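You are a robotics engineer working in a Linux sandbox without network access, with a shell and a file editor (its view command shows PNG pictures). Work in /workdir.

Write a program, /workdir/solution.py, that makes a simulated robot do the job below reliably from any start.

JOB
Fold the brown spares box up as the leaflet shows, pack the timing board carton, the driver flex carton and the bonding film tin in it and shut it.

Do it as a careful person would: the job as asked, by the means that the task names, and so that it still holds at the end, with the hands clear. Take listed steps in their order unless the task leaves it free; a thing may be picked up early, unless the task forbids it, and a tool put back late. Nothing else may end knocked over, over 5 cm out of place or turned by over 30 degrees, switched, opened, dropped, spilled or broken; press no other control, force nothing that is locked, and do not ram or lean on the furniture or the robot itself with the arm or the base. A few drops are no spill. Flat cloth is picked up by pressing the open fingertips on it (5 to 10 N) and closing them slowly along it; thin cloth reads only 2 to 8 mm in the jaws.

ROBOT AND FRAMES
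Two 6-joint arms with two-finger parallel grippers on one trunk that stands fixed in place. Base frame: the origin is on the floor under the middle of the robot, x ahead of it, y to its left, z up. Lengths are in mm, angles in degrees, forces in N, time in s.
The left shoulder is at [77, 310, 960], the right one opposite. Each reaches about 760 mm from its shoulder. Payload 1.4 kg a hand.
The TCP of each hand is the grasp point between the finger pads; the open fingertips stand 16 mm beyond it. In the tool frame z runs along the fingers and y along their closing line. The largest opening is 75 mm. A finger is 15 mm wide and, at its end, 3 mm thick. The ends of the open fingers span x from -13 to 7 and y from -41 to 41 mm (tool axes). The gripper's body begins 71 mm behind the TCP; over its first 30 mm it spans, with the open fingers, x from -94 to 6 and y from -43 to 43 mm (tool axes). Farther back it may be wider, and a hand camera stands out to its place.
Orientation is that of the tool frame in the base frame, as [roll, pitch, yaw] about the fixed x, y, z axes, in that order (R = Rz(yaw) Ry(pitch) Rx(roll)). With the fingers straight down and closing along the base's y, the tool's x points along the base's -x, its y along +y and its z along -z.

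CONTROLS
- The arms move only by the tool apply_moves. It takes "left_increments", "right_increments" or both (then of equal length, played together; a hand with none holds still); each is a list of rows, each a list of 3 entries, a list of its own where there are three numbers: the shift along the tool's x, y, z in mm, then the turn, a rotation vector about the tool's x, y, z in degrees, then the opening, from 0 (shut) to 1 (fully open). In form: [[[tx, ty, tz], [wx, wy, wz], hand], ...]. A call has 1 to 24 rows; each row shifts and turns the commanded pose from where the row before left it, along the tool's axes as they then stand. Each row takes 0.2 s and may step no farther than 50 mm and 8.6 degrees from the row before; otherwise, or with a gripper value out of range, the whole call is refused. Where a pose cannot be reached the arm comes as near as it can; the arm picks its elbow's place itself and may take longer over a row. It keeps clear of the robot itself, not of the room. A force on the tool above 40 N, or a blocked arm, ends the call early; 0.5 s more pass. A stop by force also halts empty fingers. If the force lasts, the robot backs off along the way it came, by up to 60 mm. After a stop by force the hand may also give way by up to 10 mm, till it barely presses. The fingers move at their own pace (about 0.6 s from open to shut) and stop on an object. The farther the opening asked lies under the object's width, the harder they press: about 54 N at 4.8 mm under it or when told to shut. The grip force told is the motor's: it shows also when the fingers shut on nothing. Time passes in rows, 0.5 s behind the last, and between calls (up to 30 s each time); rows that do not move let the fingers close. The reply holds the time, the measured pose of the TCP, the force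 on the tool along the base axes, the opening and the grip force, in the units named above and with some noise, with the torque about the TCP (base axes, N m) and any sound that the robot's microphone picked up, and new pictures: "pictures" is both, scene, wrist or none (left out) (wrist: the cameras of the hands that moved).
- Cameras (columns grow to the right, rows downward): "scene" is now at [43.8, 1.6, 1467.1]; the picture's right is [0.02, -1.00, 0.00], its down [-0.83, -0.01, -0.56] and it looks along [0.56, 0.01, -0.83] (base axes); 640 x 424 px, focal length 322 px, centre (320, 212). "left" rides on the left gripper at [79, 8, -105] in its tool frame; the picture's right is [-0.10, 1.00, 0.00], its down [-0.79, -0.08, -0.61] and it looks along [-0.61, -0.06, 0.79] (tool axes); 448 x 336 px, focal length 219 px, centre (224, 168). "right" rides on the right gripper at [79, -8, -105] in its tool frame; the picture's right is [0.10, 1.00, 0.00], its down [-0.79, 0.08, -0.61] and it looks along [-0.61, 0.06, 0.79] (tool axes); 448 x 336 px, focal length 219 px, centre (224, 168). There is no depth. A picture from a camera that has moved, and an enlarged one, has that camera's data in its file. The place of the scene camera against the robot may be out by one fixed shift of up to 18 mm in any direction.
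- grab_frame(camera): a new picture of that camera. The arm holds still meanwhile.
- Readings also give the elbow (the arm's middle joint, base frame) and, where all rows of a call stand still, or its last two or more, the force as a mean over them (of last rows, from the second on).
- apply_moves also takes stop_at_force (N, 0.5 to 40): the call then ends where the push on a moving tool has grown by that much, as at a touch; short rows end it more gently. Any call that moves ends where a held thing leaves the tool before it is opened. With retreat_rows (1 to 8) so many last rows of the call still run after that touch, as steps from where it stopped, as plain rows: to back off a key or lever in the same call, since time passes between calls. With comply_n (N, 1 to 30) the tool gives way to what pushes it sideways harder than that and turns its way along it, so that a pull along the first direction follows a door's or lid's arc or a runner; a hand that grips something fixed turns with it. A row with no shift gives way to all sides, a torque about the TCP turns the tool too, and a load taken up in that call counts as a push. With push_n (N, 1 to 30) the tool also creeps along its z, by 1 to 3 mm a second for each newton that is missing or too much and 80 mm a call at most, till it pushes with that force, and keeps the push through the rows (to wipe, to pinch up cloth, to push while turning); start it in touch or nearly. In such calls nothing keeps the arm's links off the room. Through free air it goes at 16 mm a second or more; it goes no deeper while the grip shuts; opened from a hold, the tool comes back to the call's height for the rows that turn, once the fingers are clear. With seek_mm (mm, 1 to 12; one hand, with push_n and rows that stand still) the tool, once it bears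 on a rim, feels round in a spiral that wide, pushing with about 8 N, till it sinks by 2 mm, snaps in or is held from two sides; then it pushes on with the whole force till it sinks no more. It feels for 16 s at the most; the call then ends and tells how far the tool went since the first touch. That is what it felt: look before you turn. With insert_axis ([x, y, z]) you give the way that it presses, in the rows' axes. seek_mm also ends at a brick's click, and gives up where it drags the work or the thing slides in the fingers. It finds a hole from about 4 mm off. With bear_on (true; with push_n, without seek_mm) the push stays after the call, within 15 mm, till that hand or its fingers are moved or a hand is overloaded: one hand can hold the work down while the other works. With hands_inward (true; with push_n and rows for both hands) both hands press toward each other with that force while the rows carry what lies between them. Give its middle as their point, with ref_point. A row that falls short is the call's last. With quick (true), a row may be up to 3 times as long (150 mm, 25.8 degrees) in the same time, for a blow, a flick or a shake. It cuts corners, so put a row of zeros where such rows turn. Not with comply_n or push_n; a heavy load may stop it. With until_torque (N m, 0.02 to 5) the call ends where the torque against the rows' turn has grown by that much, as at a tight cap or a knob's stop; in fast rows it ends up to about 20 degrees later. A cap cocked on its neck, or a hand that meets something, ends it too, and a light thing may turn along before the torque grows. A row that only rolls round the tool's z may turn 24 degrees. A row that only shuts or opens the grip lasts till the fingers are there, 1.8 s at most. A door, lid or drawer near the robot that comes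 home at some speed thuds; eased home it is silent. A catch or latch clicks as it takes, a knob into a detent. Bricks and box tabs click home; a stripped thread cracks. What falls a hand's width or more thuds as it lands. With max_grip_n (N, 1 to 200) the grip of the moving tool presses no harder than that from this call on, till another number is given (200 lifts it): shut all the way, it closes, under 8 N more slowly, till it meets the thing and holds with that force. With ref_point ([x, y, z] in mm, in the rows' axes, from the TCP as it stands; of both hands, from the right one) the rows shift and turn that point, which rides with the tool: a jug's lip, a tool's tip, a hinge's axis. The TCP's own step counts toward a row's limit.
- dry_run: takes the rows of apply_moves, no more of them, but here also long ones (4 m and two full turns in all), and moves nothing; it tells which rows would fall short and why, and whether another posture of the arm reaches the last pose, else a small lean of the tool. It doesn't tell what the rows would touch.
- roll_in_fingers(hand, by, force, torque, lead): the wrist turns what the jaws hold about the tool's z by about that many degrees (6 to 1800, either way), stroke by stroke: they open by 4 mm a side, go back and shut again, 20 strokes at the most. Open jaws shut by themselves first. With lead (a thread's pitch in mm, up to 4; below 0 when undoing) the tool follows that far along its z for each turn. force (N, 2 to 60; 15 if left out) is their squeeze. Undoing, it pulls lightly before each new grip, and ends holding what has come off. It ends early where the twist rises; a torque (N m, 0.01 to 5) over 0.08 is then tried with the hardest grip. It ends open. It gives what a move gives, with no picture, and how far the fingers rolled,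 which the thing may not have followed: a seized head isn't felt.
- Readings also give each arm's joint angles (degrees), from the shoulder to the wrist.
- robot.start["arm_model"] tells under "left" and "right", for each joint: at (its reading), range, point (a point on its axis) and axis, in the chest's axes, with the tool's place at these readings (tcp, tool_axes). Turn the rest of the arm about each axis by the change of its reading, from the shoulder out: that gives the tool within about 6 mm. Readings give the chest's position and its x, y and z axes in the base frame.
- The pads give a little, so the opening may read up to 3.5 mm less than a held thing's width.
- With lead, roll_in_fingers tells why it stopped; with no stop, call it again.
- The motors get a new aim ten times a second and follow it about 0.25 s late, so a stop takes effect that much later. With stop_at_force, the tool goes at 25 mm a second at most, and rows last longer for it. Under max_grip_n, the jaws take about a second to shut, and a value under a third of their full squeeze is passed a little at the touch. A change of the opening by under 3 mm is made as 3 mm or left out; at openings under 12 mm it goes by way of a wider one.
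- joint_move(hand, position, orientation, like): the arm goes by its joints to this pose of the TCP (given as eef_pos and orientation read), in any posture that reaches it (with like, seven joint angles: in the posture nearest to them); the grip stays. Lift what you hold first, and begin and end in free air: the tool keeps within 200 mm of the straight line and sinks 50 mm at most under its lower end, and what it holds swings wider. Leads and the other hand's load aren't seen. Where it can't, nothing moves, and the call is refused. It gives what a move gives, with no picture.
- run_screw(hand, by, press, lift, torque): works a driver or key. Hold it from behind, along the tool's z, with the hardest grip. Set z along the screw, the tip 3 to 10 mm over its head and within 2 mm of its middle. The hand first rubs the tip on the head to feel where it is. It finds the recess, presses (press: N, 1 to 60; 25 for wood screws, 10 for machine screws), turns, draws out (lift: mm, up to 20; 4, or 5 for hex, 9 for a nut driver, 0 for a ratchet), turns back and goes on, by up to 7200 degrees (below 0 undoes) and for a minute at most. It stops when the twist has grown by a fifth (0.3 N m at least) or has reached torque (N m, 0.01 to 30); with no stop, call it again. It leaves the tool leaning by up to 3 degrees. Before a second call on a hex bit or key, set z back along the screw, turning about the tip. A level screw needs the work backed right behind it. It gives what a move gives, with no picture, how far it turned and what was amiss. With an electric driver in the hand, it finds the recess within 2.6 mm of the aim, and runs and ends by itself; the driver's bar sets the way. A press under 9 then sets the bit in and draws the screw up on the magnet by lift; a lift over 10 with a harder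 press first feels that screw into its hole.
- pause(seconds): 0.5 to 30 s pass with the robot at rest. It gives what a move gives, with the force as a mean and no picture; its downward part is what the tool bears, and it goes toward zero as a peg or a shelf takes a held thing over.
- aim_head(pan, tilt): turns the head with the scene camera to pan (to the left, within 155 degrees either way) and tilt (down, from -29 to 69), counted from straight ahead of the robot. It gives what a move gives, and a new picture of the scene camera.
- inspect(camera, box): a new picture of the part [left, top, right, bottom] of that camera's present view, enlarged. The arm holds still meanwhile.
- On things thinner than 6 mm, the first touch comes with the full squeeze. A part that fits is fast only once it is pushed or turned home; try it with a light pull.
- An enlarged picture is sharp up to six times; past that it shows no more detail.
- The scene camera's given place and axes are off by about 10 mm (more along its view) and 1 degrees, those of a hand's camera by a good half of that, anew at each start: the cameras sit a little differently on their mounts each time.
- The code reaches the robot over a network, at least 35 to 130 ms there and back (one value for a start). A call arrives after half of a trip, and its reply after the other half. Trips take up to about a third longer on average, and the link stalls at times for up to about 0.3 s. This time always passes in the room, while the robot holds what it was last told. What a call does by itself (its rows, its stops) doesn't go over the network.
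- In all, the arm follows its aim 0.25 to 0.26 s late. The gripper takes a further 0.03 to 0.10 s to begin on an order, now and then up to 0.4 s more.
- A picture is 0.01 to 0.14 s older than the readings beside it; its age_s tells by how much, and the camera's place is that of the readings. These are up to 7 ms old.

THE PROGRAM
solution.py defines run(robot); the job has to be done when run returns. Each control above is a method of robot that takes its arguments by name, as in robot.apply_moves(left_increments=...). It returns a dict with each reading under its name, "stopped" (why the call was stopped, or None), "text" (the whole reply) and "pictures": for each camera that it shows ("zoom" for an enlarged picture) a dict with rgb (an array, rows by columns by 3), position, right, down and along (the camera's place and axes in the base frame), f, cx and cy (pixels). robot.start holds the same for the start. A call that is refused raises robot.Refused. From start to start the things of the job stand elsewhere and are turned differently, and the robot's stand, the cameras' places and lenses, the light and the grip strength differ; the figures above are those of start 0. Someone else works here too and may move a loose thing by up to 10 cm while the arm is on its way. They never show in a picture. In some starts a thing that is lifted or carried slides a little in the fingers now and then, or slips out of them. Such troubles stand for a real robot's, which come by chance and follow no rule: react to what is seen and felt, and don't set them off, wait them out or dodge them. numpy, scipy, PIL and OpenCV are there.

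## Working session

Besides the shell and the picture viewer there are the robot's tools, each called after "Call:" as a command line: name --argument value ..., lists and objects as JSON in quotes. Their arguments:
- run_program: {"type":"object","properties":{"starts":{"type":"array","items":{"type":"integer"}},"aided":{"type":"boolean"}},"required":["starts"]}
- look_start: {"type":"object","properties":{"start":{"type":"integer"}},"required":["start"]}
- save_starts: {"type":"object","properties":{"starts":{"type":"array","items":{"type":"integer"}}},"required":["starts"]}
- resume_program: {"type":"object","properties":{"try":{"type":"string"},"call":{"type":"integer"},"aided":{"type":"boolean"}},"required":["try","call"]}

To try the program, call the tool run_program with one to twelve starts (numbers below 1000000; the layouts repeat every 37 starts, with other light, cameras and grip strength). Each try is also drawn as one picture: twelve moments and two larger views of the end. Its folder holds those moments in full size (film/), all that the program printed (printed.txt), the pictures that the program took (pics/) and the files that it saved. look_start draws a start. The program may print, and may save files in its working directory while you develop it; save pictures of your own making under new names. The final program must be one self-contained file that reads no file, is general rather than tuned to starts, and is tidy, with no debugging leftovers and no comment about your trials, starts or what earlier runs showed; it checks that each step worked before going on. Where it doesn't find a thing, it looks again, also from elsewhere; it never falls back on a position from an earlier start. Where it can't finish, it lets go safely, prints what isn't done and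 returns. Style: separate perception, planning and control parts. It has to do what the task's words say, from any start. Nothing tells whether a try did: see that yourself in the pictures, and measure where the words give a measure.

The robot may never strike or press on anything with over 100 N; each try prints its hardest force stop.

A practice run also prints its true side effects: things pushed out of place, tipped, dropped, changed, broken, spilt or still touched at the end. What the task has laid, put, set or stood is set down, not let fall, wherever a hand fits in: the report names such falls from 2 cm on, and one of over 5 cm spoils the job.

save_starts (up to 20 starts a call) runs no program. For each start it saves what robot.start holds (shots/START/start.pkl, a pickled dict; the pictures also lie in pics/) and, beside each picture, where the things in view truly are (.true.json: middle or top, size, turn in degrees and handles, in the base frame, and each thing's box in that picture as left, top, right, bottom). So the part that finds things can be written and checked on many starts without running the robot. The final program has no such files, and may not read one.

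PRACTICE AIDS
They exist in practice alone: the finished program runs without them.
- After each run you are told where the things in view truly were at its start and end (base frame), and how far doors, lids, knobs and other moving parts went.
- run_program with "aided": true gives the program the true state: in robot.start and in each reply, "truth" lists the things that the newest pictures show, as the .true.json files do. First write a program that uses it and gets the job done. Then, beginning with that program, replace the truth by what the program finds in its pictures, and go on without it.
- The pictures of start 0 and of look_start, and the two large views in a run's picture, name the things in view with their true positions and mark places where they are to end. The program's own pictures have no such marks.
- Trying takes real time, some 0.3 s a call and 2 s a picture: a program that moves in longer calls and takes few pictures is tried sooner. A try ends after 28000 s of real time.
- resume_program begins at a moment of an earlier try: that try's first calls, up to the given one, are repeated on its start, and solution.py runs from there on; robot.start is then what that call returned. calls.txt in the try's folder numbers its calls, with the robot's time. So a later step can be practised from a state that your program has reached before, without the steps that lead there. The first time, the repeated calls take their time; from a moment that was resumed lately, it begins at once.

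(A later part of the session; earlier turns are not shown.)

```bash
cd /workdir; cat dev/h.py dev/e9.py dev/ops.py
```

```text
import sys,pickle,time; sys.path.insert(0,'/workdir/src')
from job import *
np.set_printoptions(precision=1,suppress=True,linewidth=200)
SHORT={'left':'L','right':'R','front':'f','back':'b','ear':'ear','wall':'','side':'side'}
class Spy:
    def __init__(s,robot,n=0,truth=None):
        s.robot=robot; s.start=robot.start; s.n=n; s.truth=truth or {}; s.Refused=robot.Refused; s.see(robot.start)
    def see(s,r):
        for t in r.get('truth',None) or []: s.truth[t['name'].replace('brown spares box ','')]=t
        ex=[f'{k}: {v}' for k,v in r.items() if k not in ('text','stopped','truth','pictures','clock','arm_model','taken') and not k.startswith(('left','right','chest','head','stops so far','stopped')) and 'of its own' not in k]
        if ex or r.get('stopped'): print('  !!',s.n,r.get('stopped') or '',ex)
        return r
    def __getattr__(s,name):
        def f(*a,**k):
            s.n+=1
            r=s.see(getattr(s.robot,name)(*a,**k))
            if 'left_joint angles' in r:
                with open('log.txt','a') as f:
                    f.write(f"{s.n} {name} t={r['clock']} rows={len(k.get('left_increments',k.get('right_increments',[])))} {ang(True)}\n")
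                    for side,arm in J.arms.items():
                        if arm.hand+'_increments' in k or name!='apply_moves':
                            q=joint_angles(r,arm.hand); f.write(f"    {arm.hand} q{q} strain{arm.command-q} F{-np.array(r[arm.hand+'_contact_force'])} w{r[arm.hand+'_grip_width']}\n")
                with open('text.txt','a') as f: f.write(f"--- {s.n}\n"+r['text'][:r['text'].find('truth')]+'\n')
            return r
        return f
def begin(robot,path=None):
    global J
    if path is None: J=Job(Spy(robot))
    else:
        J,n,truth=pickle.load(open('../'+path+'.pkl','rb')); J.rig.robot=Spy(robot,n,truth)
    return J
def save(name):
    sp=J.rig.robot; J.rig.robot=None; rp=J.rig.reply; J.rig.reply={k:v for k,v in rp.items() if k!='pictures'}
    pickle.dump((J,sp.n,sp.truth),open(name+'.pkl','wb')); J.rig.robot=sp; print('saved',name,'call',sp.n)
_LAST={}; WATCH=set()
def ang(full=False):
    return ' '.join(''.join(SHORT.get(w,w) for w in k.split())+'=%d'%round(t['now']) for k,t in J.rig.robot.truth.items() if 'now' in t and abs(t['now'])>0.7 and (full or abs(t['now']-_LAST.get(k,0))>1.5 or k.strip() in WATCH) and not (not full and _LAST.update({k:t['now']})))
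def tbox():
    t=J.rig.robot.truth['brown spares box']; return np.array([*t['centre'],t['yaw'],t['tilt']])
def tip(side,pt=TIP): return apply(inverse(J.box)@J.arms[side].pose,pt)
def frc(side): return -J.box[:3,:3].T@J.rig.force(side)
def rep(tag,*sides):
    print(tag,*[f'{tip(s,J.arms[s].goal.point)} F{frc(s)} w{J.rig.reply[HANDS[s]+"_grip_width"]:.1f}' for s in sides],ang(),tbox())
def zoom(name,half=130,at=(0,0,20)):
    v=J.rig.close_view(apply(J.box,np.array(at)+np.array([[-half,0,0],[half,0,0]]))); cv2.imwrite(f'z_{name}.png',v.rgb[...,::-1]); keep(name,v); return v
def keep(name,v): pickle.dump((v,J.box,dict(J.rig.robot.truth),[a.pose for a in J.arms.values()]),open(f'v_{name}.pkl','wb'))
def snap(name,side):
    v=J.rig.hand_view(side); cv2.imwrite(f'z_{name}.png',v.rgb[...,::-1]); keep(name,v); return v

def ctip(C,s): return apply(inverse(C)@J.arms[s].pose,TIP)
def crep(tag,C,*sides):
    print(tag,*[f'{ctip(C,s)} F{-C[:3,:3].T@J.rig.force(s)}' for s in sides],ang(),tbox()[[0,1,3,4]])
def pick(s,make,opts):
    o=[(ease(J.arms[s],[x.pose for x in make(f)],J.arms[s].chain.zero)[0],f) for f in opts]; print('  ease',HANDS[s],[(round(float(m),1),f) for m,f in o]); return max(o)[1]
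def choose(make,opts,cost=lambda o:0):
    o=[(min(ease(J.arms[x[0]],[y.pose for y in make(*x[1:])],J.arms[x[0]].chain.zero)[0],14)-cost(x),x) for x in opts]
    m,x=max(o); print('  choice',round(float(m),1),x); return x

def _segd(a,b,c,d):
    t=np.linspace(0,1,12)[:,None]; P=a+(b-a)*t; Q=c+(d-c)*t
    return np.linalg.norm(P[:,None]-Q[None],axis=2).min()
def _caps(ch,q):
    pose,p,ax=ch.links(q); T=lambda v:apply(pose,v)
    return [(p[2],p[3],45),(p[3],p[4],55),(p[4],p[5],50),(p[5],T([-44,0,-96]),47),(T([-21,0,-70]),T([0,0,0]),16),(T([79,0,-105]),T([30,0,-120]),18)]
def gap(ql,qr):
    A=_caps(J.arms[LEFT].chain,ql);B=_caps(J.arms[RIGHT].chain,qr)
    G=np.array([[_segd(a[0],a[1],b[0],b[1])-a[2]-b[2] for b in B] for a in A])
    return round(G.min()),tuple(map(int,np.unravel_index(G.argmin(),G.shape)))
def cgap(): return gap(J.arms[LEFT].command,J.arms[RIGHT].command)
from h import *
def run(robot):
    j=begin(robot); t=time.time(); g=j.rig
    j.park(LEFT,RIGHT); g.synchronise(LEFT); g.synchronise(RIGHT); j.find_blank(); print(j.box[:3,3],yaw_of(j.box),tbox())
    for s in (LEFT,RIGHT):
        j.calibrate(s); j.park(s)
    save('cal')
    j.drag(frame(rot(Z,-90),[395,0,j.table])); print(j.box[:3,3],yaw_of(j.box)); print(j.find_again(BLANK_RIM),j.box[:3,3],yaw_of(j.box),tbox())
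    save('std')
from h import *
SIDES=(LEFT,RIGHT)
def look(j,rim=SPINE_RIM):
    j.park(*[s for s in SIDES if length(j.arms[s].aim[:3,3]-parking_pose(s,j.table)[:3,3])>5] or [LEFT]); j.rig.scene_view(); sh=j.find_again(rim,); print('look %.2f'%sh,j.box[:2,3],round(yaw_of(j.box),1),ang(),tbox()[[0,1,3,4]])
def jrep(tag,j,s,K,finger=OUTER):
    a=j.arms[s]; R=(inverse(K.crease)@a.pose)[:3,:3]
    print(' ',tag,K.place(a.pose,finger,j.rig.width(s)),'tilt %.0f w %.1f'%(np.degrees(np.arctan2(R[0,2],-R[2,2])),j.rig.width(s)),'F',-K.crease[:3,:3].T@j.rig.force(s),ang(),tbox()[[0,1,3,4]],cgap())
def holder(j,s,spot,away,lean=30):
    place=apply(j.box,[*spot,CARD]); a=j.box[:3,:3]@np.r_[away,0]/length(away)
    def make(hd,l): return [Step(tool_at(rot(np.cross(Z,a),l)@upright(rot(Z,hd)@a),place))]
    _,hd,l=choose(make,[(s,hd,lean) for hd in (90,-90,45,-45,0)],lambda x:abs(abs(x[1])-90)/15)
    return make(hd,l)[0].pose
def press_steps(pose,push):
    return [Step(shift(Z*5)@pose,0,point=TIP),Step(shift(Z*-3)@pose),Step(pose,push=push)]
def unpress_steps(pose,up=50):
    return [Step(shift(Z*-2)@pose,push=np.zeros(3)),Step(shift(Z*up)@pose)]
def fold(j,s,name,L,spot,along=0,d=24,end=(-22,20),lo=30,push=6):
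    g=j.rig; C=j.box@crease_frame(name,along); out=C[:3,0]
    def make(f,l):
        K=Jaws(C,f,l); return [K.step(INNER,-d,CARD,-4,75),K.step(INNER,-d,CARD,24,60),K.step(OUTER,L+8,0,-lo,50),K.step(OUTER,*end,-lo,50)]
    _,f,lean=choose(make,[(s,f,l) for f in (1,-1) for l in (0,15,-15)],lambda x:abs(x[2])/2)
    K=Jaws(C,f,lean); H=holder(j,-s,spot,-(j.box[:3,:3].T@out)[:2])
    j.go({s:K.step(INNER,-d,20,-4,75).pose,-s:shift(Z*55-70*out)@H},None,height=65)
    g.move_both({s:[K.step(INNER,-d,9,-4,75)],-s:[Step(opening=0)]}); g.settle(s,within=2)
    g.move(s,K.step(INNER,-d,0,-4,75),K.step(INNER,-d,CARD,-4,75,(0,-14)),stride=4); jrep('down',j,s,K)
    w=d+L
    g.move(s,K.step(INNER,-d,CARD,-4,w,(0,-14),w-14),max_grip_n=6); w=g.width(s); jrep('closed',j,s,K)
    g.move(s,K.step(INNER,-d,CARD,-3,w,(-3,-21),w-18),max_grip_n=14)
    g.move(s,K.step(INNER,-d,CARD,24,w-6,(-3,-21),w-18),turn=6); jrep('lifted',j,s,K)
    g.move(s,K.step(INNER,-d,CARD,22,75,(0,-12)),K.step(INNER,-d,CARD+6,10,75),K.step(OUTER,L+12,8,-lo,60),turn=6)
    w=42
    g.move_both({s:[K.step(OUTER,L+10,4,-lo,w)],-s:[Step(shift(Z*12)@H)]}); jrep('ready',j,s,K)
    g.move(-s,*press_steps(H,3*out-20*Z),stride=4)
    g.move(s,K.step(OUTER,L+8,-1,-lo,w),K.step(OUTER,L-3,-1,-lo,w,(-push,0)),stride=5); jrep('touch',j,s,K)
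    g.move(s,K.step(OUTER,.8*L,8,-lo,w,(-push,1)),K.step(OUTER,.5*L,.45*L,-8,w,(-push,0)),stride=5); jrep('scooped',j,s,K)
    g.move(s,K.step(OUTER,0,.55*L,3,w,(-push+1,0)),stride=8); jrep('upright',j,s,K)
    g.move(s,K.step(OUTER,*end,-3,w,(-push-1,-3)),stride=8); jrep('over',j,s,K)
    g.move(s,K.step(OUTER,12,30,-5,w),K.step(OUTER,30,60,-10,w),stride=10); jrep('off',j,s,K)
    g.move(-s,Step(push=-Z*8),*unpress_steps(H),stride=50)
def ears(j,side,ts=76,e=17,r=36):
    g=j.rig; s=side; a=j.arms[s]
    H=holder(j,-s,(-s*50,0),(-s,0)); first=True
    for name,end in (('back ear',1),('front ear',-1)):
        def E(phi,opening=0,out=0,push=0):
            flat=tool_at(np.column_stack([-end*Y,np.cross(-side*X,-end*Y),-side*X]),np.array([side*(129.7-e+out),end*(65.8+r),CARD/2]))
            P=j.box@panel_poses({('side',side):ts,(name,side):phi})[name,side]
            return Step(P@flat,opening,P[:3,2]*push,TIP)
        ok=[p for p in range(0,161,5) if ease(a,[E(p).pose],a.chain.zero)[0]>3]; p0,top=ok[0],ok[-1]; print(name,side,p0,top)
        if first:
            j.go({s:E(p0,out=35).pose,-s:shift(Z*50)@H},None,height=65); g.move_both({s:[E(p0,60,out=35)],-s:[Step(opening=0)]})
            g.move(-s,*press_steps(H,-12*Z),stride=10); first=False
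        else: j.go({s:E(p0,out=35).pose},60,height=65)
        g.move(s,E(p0,60),stride=10); g.move(s,E(p0,0),max_grip_n=25); w=g.width(s); print('  pinched',w,ang())
        g.move(s,*[E(p,push=1) for p in np.linspace(p0,top,22)[1:]],turn=7.5); print('  top',g.width(s),ang(),tbox())
        g.move(s,*[E(p) for p in np.linspace(top,85,11)[1:]],turn=7.5)
        g.move(s,E(85,18),E(85,18),E(85,18,out=45),stride=12); print('  off',ang(),tbox())
    g.move(-s,*unpress_steps(H),stride=50)
def prise(j,s,K,L,d=24,P=22,lat=2,S=11,tilt=24):
    g=j.rig
    g.move(s,K.step(INNER,-d,9,-3,75)); g.settle(s,within=2)
    g.move(s,K.step(INNER,-d,0,-3,75),K.step(INNER,-d,CARD,-3,75,(0,-P)),stride=4); jrep('down',j,s,K)
    w=d+L
    g.move(s,K.step(INNER,-d,CARD,-3,w,(0,-P),w-14),max_grip_n=S); w=g.width(s); jrep('closed',j,s,K)
    g.move(s,K.step(INNER,-d,CARD,3,w,(-lat,-P),w-14),K.step(INNER,-d,CARD,tilt,w-6,(-lat,-P),w-14),turn=6); jrep('lifted',j,s,K)
    g.move(s,K.step(INNER,-d,CARD,tilt-2,75,(0,-12)),K.step(INNER,-d,CARD+8,10,75),turn=6)
def lean_pose(place,heading,lean_to,lean):
    return tool_at(rot(np.cross(Z,lean_to),lean)@upright(heading),place)
def hold_pose(j,spot,heading,lean_to,lean):
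    B=j.box[:3,:3]; return lean_pose(apply(j.box,[*spot,CARD]),B@rot(Z,heading)@X,B@rot(Z,lean_to)@X,lean)
def raise_front(j,s=RIGHT,lo=20,f=-1,hold=((-15,10),225,135,32)):
    g=j.rig; B=j.box[:3,:3]; a=j.arms[s]
    K=Jaws(j.box@crease_frame('top',f*18),f,0); F=Jaws(j.box@crease_frame('front',f*5),f,0); out=F.crease[:3,0]
    H=hold_pose(j,*hold)
    j.go({s:K.step(INNER,-21,20,-3,75).pose,-s:shift(Z*70+B@(-s*150*X+30*Y))@H},75,height=75)
    prise(j,s,K,48.5,d=21,tilt=29); w=42
    g.move_both({s:[F.step(OUTER,102,14,-lo,60),F.step(OUTER,100,4,-lo,w)],-s:[Step(shift(Z*60)@H,0),Step(shift(Z*12)@H)]}); jrep('ready',j,s,F)
    g.move(-s,*press_steps(H,3*out-20*Z),stride=4)
    g.move(s,F.step(OUTER,99,-1,-lo,w),F.step(OUTER,92,-1,-lo,w,(-6,0)),stride=5); jrep('touch',j,s,F)
    g.move(s,F.step(OUTER,88,12,-lo,w,(-6,3)),F.step(OUTER,76,38,-lo,w,(-5,1)),stride=6); jrep('scooped',j,s,F)
    g.move(s,F.step(OUTER,47,62,-12,w,(-3,0)),F.step(OUTER,10,74,-8,w,(-3,0)),stride=8); jrep('upright',j,s,F)
    g.move(s,F.step(OUTER,-10,72,-8,w,(-4,-2)),stride=8); jrep('over',j,s,F)
    g.move(s,F.step(OUTER,25,90,-8,w),F.step(OUTER,45,110,-8,w),stride=10); jrep('off',j,s,F)
    return F,H
def roll(j,F,H,s=RIGHT,t=-8):
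    g=j.rig
    g.move(s,F.step(INNER,75,105,t,0),F.step(INNER,72,58,t,0),stride=15)
    g.move(s,F.step(INNER,35,68,t,0,(-3,0)),F.step(INNER,3,80,t,0,(-4,0)),stride=8); jrep('r up',j,s,F,INNER)
    g.move(s,F.step(INNER,-20,72,t,0,(-5,-3)),F.step(INNER,-31,55,t,0,(-2,-6)),stride=6); jrep('r over',j,s,F,INNER)
    g.move(-s,Step(push=-Z*8),*unpress_steps(H,70),Step(shift(Z*70+j.box[:3,:3]@(-s*120*X))@H),stride=50)
    g.move(s,F.step(INNER,-32,50,8,0,(0,-6)),F.step(INNER,-32,46,8,48,(0,-6)),stride=6); jrep('r open',j,s,F,INNER); zoom('open')
    g.move(s,F.step(INNER,-29,30,0,40,(2,-6)),stride=5); jrep('r down',j,s,F,INNER)
    g.move(s,F.step(INNER,-25,16,0,30,(2,-3)),stride=5); jrep('r down2',j,s,F,INNER); zoom('down')
    g.move(s,F.step(0,-3,14,0,0),max_grip_n=30); jrep('r shut',j,s,F,INNER)
    g.move(s,F.step(0,-3,14,0,0),max_grip_n=200); jrep('r shut2',j,s,F,INNER)
def slide(j,s,grip,target,opening=40):
    """grip: tool pose in the box frame"""
    g=j.rig; up=shift(-Z*45)
    j.go({s:j.box@grip@up},opening,height=65); g.move(s,Step(j.box@grip,point=TIP),stride=12); g.move(s,Step(opening=0),max_grip_n=25); print('slide w',g.width(s))
    g.move(s,*[Step(slid(j.box,target,p)@grip) for p in np.linspace(0,1,6)[1:]],stride=12,turn=4); j.box=target
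    g.move(s,Step(opening=opening),Step(),Step(),Step(j.box@grip@up),stride=12)
def side_grip(side,ts=72,facing=-1):
    flat=tool_at(np.column_stack([facing*Y,np.cross(-side*X,facing*Y),-side*X]),np.array([side*(131.7-22),0,CARD/2]))
    return panel_poses({('side',side):ts})['side',side]@flat
def kangle(j,s,K,finger=OUTER):
    x,z=K.place(j.arms[s].pose,finger,j.rig.width(s)); return np.degrees(np.arctan2(z-CARD/2,x))
def set_side(j,s,goal=147,hold=20):
    g=j.rig; C=j.box@crease_frame(('side',s),0); out=C[:3,0]; w=42
    def make(f,l):
        K=Jaws(C,f,l); return [K.step(OUTER,30,30,-10,w),K.step(OUTER,-25,20,-3,w)]
    _,f,lean=choose(make,[(s,f,0) for f in (1,-1)])
    K=Jaws(C,f,lean); H=holder(j,-s,(-s*45,0),(-s,0))
    j.go({s:K.step(OUTER,30,60,-10,w).pose,-s:shift(Z*55)@H},None,height=75)
    g.move_both({s:[K.step(OUTER,28,30,-8,w)],-s:[Step(opening=0)]})
    g.move(-s,*press_steps(H,3*out-15*Z),stride=4)
    g.move(s,K.step(OUTER,0,30,3,w,(-4,0)),K.step(OUTER,-24,24,-3,w,(-7,-3)),stride=8); jrep('over %.0f'%kangle(j,s,K),j,s,K)
    for pz in range(14,33,3):
        g.move(s,K.step(OUTER,-28,21,-3,w,(-7,-pz))); th=kangle(j,s,K); jrep('push %d %.0f'%(pz,th),j,s,K)
        if th>goal: break
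    g.note(g.robot.pause(seconds=hold)); jrep('held %.0f'%kangle(j,s,K),j,s,K)
    g.move(s,K.step(OUTER,-22,24,-3,w,(-4,-2)),K.step(OUTER,12,32,-5,w),K.step(OUTER,28,60,-8,w),stride=10); print('     rest',ang(True))
    g.move(-s,Step(push=-Z*8),*unpress_steps(H),stride=50)
def wall_grip(side,y,facing,lean=0,out=0,z=CARD):
    return tool_at(rot(Y,side*out)@rot(X,-lean)@upright(facing*Y),np.array([side*86.5,y,z+6*abs(sin(lean))]))
def take_wall(j,s,y=0,facing=-1,press=15,side=None,lean=0,out=0):
    g=j.rig; G=wall_grip(side or s,y,facing,lean,out)
    j.go({s:j.box@shift(Z*65)@G},36,height=68); g.move(s,Step(j.box@shift(Z*8)@G,point=TIP),stride=15); g.move(s,Step(opening=0),max_grip_n=25)
    print('  wall w',g.width(s),ang())
    if press: g.move(s,Step(j.box@G,push=-Z*press),max_grip_n=40)
    return G
def leave_wall(j,s,G):
    g=j.rig; g.move(s,Step(j.box@shift(Z*2)@G,push=np.zeros(3)),Step(opening=30),Step(),Step(),Step(j.box@shift(Z*65)@G),stride=20)
def set_side2(j,s,gain=10,hold=18,along=0,lean=0,w=42):
    g=j.rig; K=Jaws(j.box@crease_frame(('side',s),along),-s,lean)
    j.go({s:K.step(OUTER,30,60,-10,w).pose},w,height=65)
    g.move(s,K.step(OUTER,28,30,-8,w))
    g.move(s,K.step(OUTER,0,30,3,w,(-4,0)),K.step(OUTER,-24,24,-3,w,(-7,-3)),stride=8); ref=kangle(j,s,K); jrep('over %.0f'%ref,j,s,K)
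    pz=14; t0=g.reply['clock']
    while g.reply['clock']<t0+hold:
        g.move(s,K.step(OUTER,-26,21,-3,w,(-6,-pz)),Step(),Step(),Step()); got=kangle(j,s,K)-ref; print('   ',pz,round(got,1),ang())
        pz=np.clip(pz+(1.5 if got<gain-2 else -4 if got>gain-1 else 0),4,20)
    g.move(s,K.step(OUTER,-22,24,-3,w,(-4,-2)),K.step(OUTER,12,32,-5,w),K.step(OUTER,22,65,-5,w),stride=10); print('     rest',ang(True))
def ear_step(j,name,side,phi,opening=0,out=0,push=0,ts=93,e=19,r=36,off=0,lean=15):
    end=1 if name=='back ear' else -1
    flat=tool_at(np.column_stack([-end*Y,np.cross(-side*X,-end*Y),-side*X])@rot(Y,-lean),np.array([side*(129.7-e+out),end*(65.8+r),CARD/2+off]))
    P=j.box@panel_poses({('side',side):ts,(name,side):phi})[name,side]
    return Step(P@flat,opening,P[:3,2]*push,TIP)
def ear_range(j,name,side):
    a=j.arms[side]; E=lambda p:ear_step(j,name,side,p).pose
    lo=min(p for p in range(-10,81,5) if p==80 or ease(a,[E(x) for x in range(80,p-1,-5)],a.chain.zero)[0]>5)
    hi=max(p for p in range(80,161,5) if p==80 or ease(a,[E(x) for x in range(80,p+1,5)],a.chain.zero)[0]>2)
    return lo,hi
def ears2(j,s,now=-18):
    g=j.rig
    for name in ('back ear','front ear'):
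        E=lambda *a,**k:ear_step(j,name,s,*a,**k)
        p0,top=ear_range(j,name,s); off=-35*np.tan(np.radians(p0-now)); print(name,s,p0,top)
        j.go({s:E(p0,out=35,off=off,r=30).pose},46,height=65)
        g.move(s,E(p0,46,off=off,r=30),stride=10); g.move(s,E(p0,24,r=33),E(p0,12),stride=8,max_grip_n=25); g.move(s,Step(opening=0)); print('  pinched',g.width(s),ang())
        g.move(s,*[E(p,push=1) for p in np.linspace(p0,top,22)[1:]],turn=7.5); print('  top',ang())
        if top<158: g.note(g.robot.pause(seconds=12))
        g.move(s,*[E(p) for p in np.linspace(top,85,11)[1:]],turn=7.5)
        g.move(s,E(85,18),E(85,18),E(85,18,out=45),stride=12); print('  off',ang())
def carry(j,s,G,target,press=15):
    g=j.rig; U=shift(Z*2)
    g.move(s,Step(j.box@U@G,push=np.zeros(3)),*[Step(slid(j.box,target,p)@U@G) for p in np.linspace(0,1,6)[1:]],stride=12,turn=4); j.box=target
    g.settle(s)
    if press: g.move(s,Step(j.box@G,push=-Z*press),max_grip_n=40)
def hold(j,s,H,push):
    j.go({s:H@shift(-Z*65)},0,height=68); j.rig.move(s,Step(H@shift(-Z*6),point=TIP),stride=15); j.rig.move(s,*press_steps(H,push)[1:],stride=4)
def unhold(j,s,H):
    j.rig.move(s,Step(push=-Z*8),Step(shift(Z*-2)@H,push=np.zeros(3)),Step(shift(Z*4)@H),Step(H@shift(-Z*70)),stride=25)
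def base_hold(j,s,x=35,lean=32,y=0,heading=270): return hold_pose(j,(s*x,y),heading,90-90*s,lean)
def set_both(j,drop=4.5,hold=18,t=-15,first=13):
    g=j.rig; K={s:Jaws(j.box@crease_frame(('side',s),0),-s,0) for s in SIDES}
    both=lambda f,**k:g.move_both({s:f(s,lambda x,z,p=(0,0):K[s].step(0,x,z,t,0,p)) for s in SIDES},**k)
    at=lambda s:K[s].place(j.arms[s].pose,0,0)
    j.go({s:K[s].step(0,42,60,t,0).pose for s in SIDES},0,height=65)
    both(lambda s,S:[S(38,32)]); g.settle(*SIDES,within=2)
    both(lambda s,S:[S(22,32,(-1,0)),S(4,33,(-4,0)),S(-20,27,(-7,-3))],stride=8); ref={s:at(s) for s in SIDES}; print('  over',ref,ang(),tbox(),cgap())
    pz={s:first for s in SIDES}; t0=g.reply['clock']
    while g.reply['clock']<t0+hold:
        both(lambda s,S:[S(-22,24,(-6,-pz[s])),Step(),Step(),Step()]); got={s:ref[s][1]-at(s)[1] for s in SIDES}; print('   ',[(float(pz[s]),at(s)-ref[s]) for s in SIDES],ang())
        for s in SIDES: pz[s]=np.clip(pz[s]+(1.5 if got[s]<drop-1 else -4 if got[s]>drop-.3 else 0),4,20)
    both(lambda s,S:[S(-18,27,(-4,-2)),S(14,34),S(26,65)],stride=10); print('     rest',ang(True),tbox())
def lid_hold(j,s): return base_hold(j,s,72,30,150)
def front2(j,G,s=RIGHT,f=-1,lo=22,along=20,lean=-15):
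    g=j.rig; F=Jaws(j.box@crease_frame('front',along),f,lean); h=-s; out=F.crease[:3,0]; S=lambda x,z,t,p=(0,0):F.step(INNER,x+2.7,z,t,0,p)
    up=turn_about(np.array([0,279.,0]),X,-4.5)@turn_about(np.array([-86.5,0,0]),Y,-6)
    j.go({s:S(112,40,-lo).pose},0,height=65)
    g.move_both({h:[Step(j.box@up@G,push=np.zeros(3))],s:[S(108,2,-lo)]},stride=10); g.settle(s,within=2); jrep('lifted',j,s,F); zoom('lifted',at=(0,-80,0))
    g.move_both({h:[Step(push=out*1),Step(push=out*5)],s:[S(84,2,-lo,(-1,0)),S(83,2,-lo,(-6,0))]},stride=8); jrep('under',j,s,F); print(tip(h))
    g.move_both({h:[Step(j.box@shift(Z*2)@G,push=5*out-4*Z),Step(j.box@G,push=-20*Z+4*out)],s:[S(83,5,-lo,(-6,3)),S(82,10,-lo,(-6,4))]},stride=5); jrep('down',j,s,F); print(tip(h))
    g.move(s,S(68,36,-lo,(-5,2)),stride=6); jrep('scooped',j,s,F)
    g.move(s,S(47,64,-12,(-3,0)),S(10,78,-8,(-3,0)),stride=8); jrep('upright',j,s,F)
    return F
def roll2(j,F,s=RIGHT):
    g=j.rig; S=lambda x,z,t,p=(0,0),w=0:F.step(INNER,x,z,t,w,p)
    g.move(s,S(-5,82,-5,(-6,0)),stride=8); jrep('r up',j,s,F,INNER)
    g.move(s,S(-22,76,0,(-6,-3)),stride=6); jrep('r 45',j,s,F,INNER)
    g.move(s,S(-33,58,0,(-2,-7)),stride=6); jrep('r 80',j,s,F,INNER)
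    g.move(s,S(-35,48,0,(0,-9)),stride=6); jrep('r 90',j,s,F,INNER); zoom('flat')
    g.move(s,S(-35,44,8,(0,-9),50),stride=6); jrep('r open',j,s,F,INNER)
    g.move(s,S(-32,30,0,(2,-8),44),stride=5); jrep('r down',j,s,F,INNER)
    g.move(s,S(-25,18,0,(2,-4),34),stride=5); jrep('r down2',j,s,F,INNER); zoom('down')
    g.move(s,F.step(0,-3,14,0,0),max_grip_n=30); jrep('r shut',j,s,F,INNER)
    g.move(s,F.step(0,-3,14,0,0),max_grip_n=200); jrep('r shut2',j,s,F,INNER)
def follow(j,h,G):
    p=j.arms[h].pose; R=(p@inverse(G))[:3,:3]; R=rot(Z,yaw_of(R)); o=p[:3,3]-R@G[:3,3]; j.box=frame(R,[*o[:2],j.table])
    print('  follow',j.box[:2,3],round(yaw_of(j.box),1),tbox())
def roll3(j,G,s=RIGHT,f=-1,along=20,lean=-15):
    g=j.rig; follow(j,-s,G); F=Jaws(j.box@crease_frame('front',along),f,lean); j.F=F
    S=lambda x,z,t,p=(0,0),w=58,o=None:F.step(INNER,x,z,t,w,p,o)
    g.move(s,*[S(10-w/5,79,-8+w/20,(-3,0),w) for w in np.linspace(0,58,9)[1:]],stride=8); jrep('r open',j,s,F,INNER)
    g.move(s,S(-10,80,-3,(-6,0)),stride=8); jrep('r up',j,s,F,INNER)
    g.move(s,S(-24,72,0,(-6,-4)),stride=6); jrep('r 45',j,s,F,INNER)
    g.move(s,S(-36,56,-5,(-4,-7)),stride=6); jrep('r 80',j,s,F,INNER)
    g.move(s,S(-38,49,-15,(-3,-8)),stride=6); jrep('r 90',j,s,F,INNER); zoom('flat')
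    g.move(s,S(-38,49,-15,(-3,-8),44,30),Step(),max_grip_n=4); jrep('r close',j,s,F,INNER)
    g.move(s,S(-38,46,-15,(-3,-12),42,20),S(-36,38,-12,(-3,-12),40,20),stride=3); jrep('r down',j,s,F,INNER)
    g.move(s,S(-30,24,-5,(-2,-6),32,10),stride=4); jrep('r down2',j,s,F,INNER); zoom('down')
    g.move(s,F.step(0,-3,16,0,0,(-2,0)),stride=5,max_grip_n=15); jrep('r shut',j,s,F,INNER)
    g.move(s,F.step(0,-3,14,0,0),max_grip_n=200); jrep('r shut2',j,s,F,INNER)
    return F
def roll4(j,G,s=RIGHT,f=-1,along=20,lean=-15):
    g=j.rig; follow(j,-s,G); F=Jaws(j.box@crease_frame('front',along),f,lean); j.F=F
    S=lambda x,z,t,p=(0,0),w=58,o=None:F.step(INNER,x,z,t,w,p,o)
    g.move(s,*[S(10-w/5,73,-8+w/20,(-3,0),w) for w in np.linspace(0,54,9)[1:]],stride=8); jrep('r open',j,s,F,INNER)
    g.move(s,S(-8,75,-3,(-7,0),54),stride=8); jrep('r up',j,s,F,INNER)
    g.move(s,S(-20,69,0,(-7,-5),54),stride=6); jrep('r 45',j,s,F,INNER)
    g.move(s,S(-31,55,-5,(-5,-9),54),stride=6); jrep('r 80',j,s,F,INNER)
    g.move(s,S(-33,49,-15,(-4,-9),54),stride=6); jrep('r 90',j,s,F,INNER)
    g.move(s,S(-33,49,-15,(-3,-9),40,26),Step(),max_grip_n=4); jrep('r close',j,s,F,INNER)
    g.move(s,S(-32,44,-15,(-3,-12),38,20),stride=3); jrep('r down',j,s,F,INNER)
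    g.move(s,S(-24,32,-8,(-2,-6),28,10),stride=4); jrep('r down2',j,s,F,INNER)
    return F
def top_press(j,h,x=55,lean=30,y=-65.3): return shift(Z*46)@hold_pose(j,(h*x,y),270,90-90*h,lean)
def lid_split(e): return {'back':min(e*.88,90),'lid':e-min(e*.88,90)}
def lid_finger(j,s,e,push=(0,0),off=0,out=0,k=.25,lean=40,y=180):
    P=j.box@panel_poses(lid_split(e))['lid']
    R=j.box[:3,:3]@rot(X,k*e)@rot(Y,s*lean)@upright(-Y)
    c=max(0,cos((1-k)*e)); depth=14*c/np.tan(np.radians(lean))+6.5-2.5*c
    return Step(tool_at(R,apply(P,[s*(105+out),y,-depth-off])),0,P[:3,:3]@[-s*push[0],0,push[1]],TIP)
def raise_lid(j,G,s=RIGHT,top=145):
    g=j.rig; h=-s; L=lambda *a,**k:lid_finger(j,s,*a,**k); up=shift(Z*27)
    rp=lambda t:print(' ',t,tip(s),frc(s),ang(),tbox(),cgap())
    def raised(st): st.pose=up@st.pose; return st
    j.go({s:shift(Z*50)@L(0,out=32).pose},0,height=65)
    g.move_both({h:[Step(up@j.box@G,push=np.zeros(3))],s:[raised(L(0,out=32))]},stride=10); g.settle(s,h,within=2); rp('lifted')
    g.move(s,raised(L(0,(2,0))),stride=8); rp('under'); zoom('under',at=(60,170,20))
    g.move_both({h:[Step(j.box@shift(Z*3)@G),Step(j.box@G,push=-20*Z)],s:[L(11,(2.5,1.5)),L(14,(2.5,2.5))]},stride=5); rp('down')
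    g.move(s,*[L(e,(2.5*max(0,1-e/80),2.5)) for e in range(20,61,10)],stride=12); rp('60')
    g.move(s,*[L(e,(0,2.5)) for e in range(70,101,10)],stride=12); rp('100'); zoom('100',at=(0,70,100))
    g.move(s,*[L(e,(0,3)) for e in np.linspace(110,top,5)],stride=10); rp('top')
    g.move(s,*[L(e) for e in np.linspace(top,65,9)[1:]],L(65,out=45),stride=15); rp('off')
UP={'back':52,'lid':38}
def wing_step(j,s,phi,opening=0,out=0,push=0,lid=UP,lean=25,r=26,y=208,facing=1):
    flat=tool_at(np.column_stack([facing*s*X,np.cross(-Y,facing*s*X),-Y])@rot(Y,-lean),np.array([s*(82+r),y+out,CARD/2]))
    P=j.box@panel_poses({**lid,('wing',s):phi})['wing',s]
    return Step(P@flat,opening,P[:3,2]*push,TIP)
def wing(j,s,rest,top=160,hold=12):
    g=j.rig; W=lambda *a,**k:wing_step(j,s,*a,**k); rp=lambda t:print(' ',t,'w',g.width(s),frc(s),ang(),tbox(),cgap())
    j.go({s:W(0,out=45,lid=rest).pose},60,height=215)
    g.move(s,W(0,60,lid=rest),stride=12); g.move(s,W(0,14,lid=rest),max_grip_n=25); g.move(s,Step(opening=0)); rp('pinched'); zoom('pinch%d'%s,at=(0,100,100))
    g.move(s,W(0),*[W(p) for p in np.linspace(0,top,23)[1:]],turn=7.5); rp('top'); zoom('wing%d'%s,at=(0,100,100))
    g.note(g.robot.pause(seconds=hold))
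    g.move(s,*[W(p) for p in np.linspace(top,92,10)[1:]],W(92,lid=rest),turn=7.5)
    g.move(s,W(92,20,lid=rest),Step(),W(92,20,out=45,lid=rest),stride=12); rp('off')
def flap_step(j,s,phi,lid,opening=0,out=0,x=0,facing=1,lean=0,r=17):
    flat=tool_at(np.column_stack([facing*X,np.cross(-Y,facing*X),-Y])@rot(Y,-lean),np.array([x,241.8+r+out,CARD/2]))
    return Step(j.box@panel_poses({**lid,'flap':phi})['flap']@flat,opening,np.zeros(3),TIP)

def latch(j,G,F,s=RIGHT):
    g=j.rig; h=-s; R=lambda t:jrep(t,j,s,F,INNER)
    g.move(s,F.step(0,-6,24,0,0,(-2,0)),stride=5,max_grip_n=40); g.move(s,Step()); R('40')
    g.move(s,F.step(0,-5,22,0,0,(0,-5)),max_grip_n=12); leave_wall(j,h,G)
    x,z=F.place(j.arms[s].pose,0,0); H=top_press(j,h,62,22,y=-69-x)
    g.move(h,Step(H@shift(-Z*25),0),stride=15); g.move(h,Step(H@shift(-Z*8),point=TIP)); g.settle(h)
    g.move(h,Step(shift(-Z*2)@H),Step(push=22*(H[:3,2]-Z)/2),stride=3); R('pressed')
    g.move(s,F.step(0,x,22,0,0),F.step(0,x,22,0,16),Step()); R('opened')
    unhold(j,h,H); g.move(s,F.step(0,x,22,0,30),F.step(0,x,70,0,30))
def latch2(j,G,F,s=RIGHT):
    g=j.rig; h=-s; R=lambda t:jrep(t,j,s,F,INNER); H=None
    for attempt in range(3):
        for k in range(3):
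            g.move(s,F.step(0,-6,20,0,0,(-2,0),opening=14),stride=5,max_grip_n=15); R('15')
            g.move(s,F.step(0,-5,15,0,0,opening=14),stride=5)
            g.move(s,Step(opening=0),max_grip_n=40); g.move(s,Step(),Step()); R('40')
            if g.width(s)<10: break
            g.move(s,Step(opening=22))
        g.move(s,F.step(0,-5,15,0,0,(0,-5)),max_grip_n=12)
        if H is None: leave_wall(j,h,G)
        x,z=F.place(j.arms[s].pose,0,0); H=top_press(j,h,62,22,y=-69-x)
        g.move(h,Step(H@shift(-Z*25),0),stride=15); g.move(h,Step(H@shift(-Z*8),point=TIP)); g.settle(h)
        g.move(h,Step(shift(-Z*2)@H),Step(push=26*(H[:3,2]-Z)/2),Step(),stride=3); R('pressed'); heard=g.reply.get('heard') or ''
        g.move(s,F.step(0,x,15,0,0),F.step(0,x,15,0,30),Step(),Step()); R('opened'); heard+=g.reply.get('heard') or ''
        g.move(h,Step(push=-Z*8),Step(shift(Z*-2)@H,push=np.zeros(3)),Step(shift(Z*8)@H))
        if 'click' in heard: break
    g.move(h,Step(H@shift(-Z*70)),stride=25); g.move(s,F.step(0,x,70,0,30))
```

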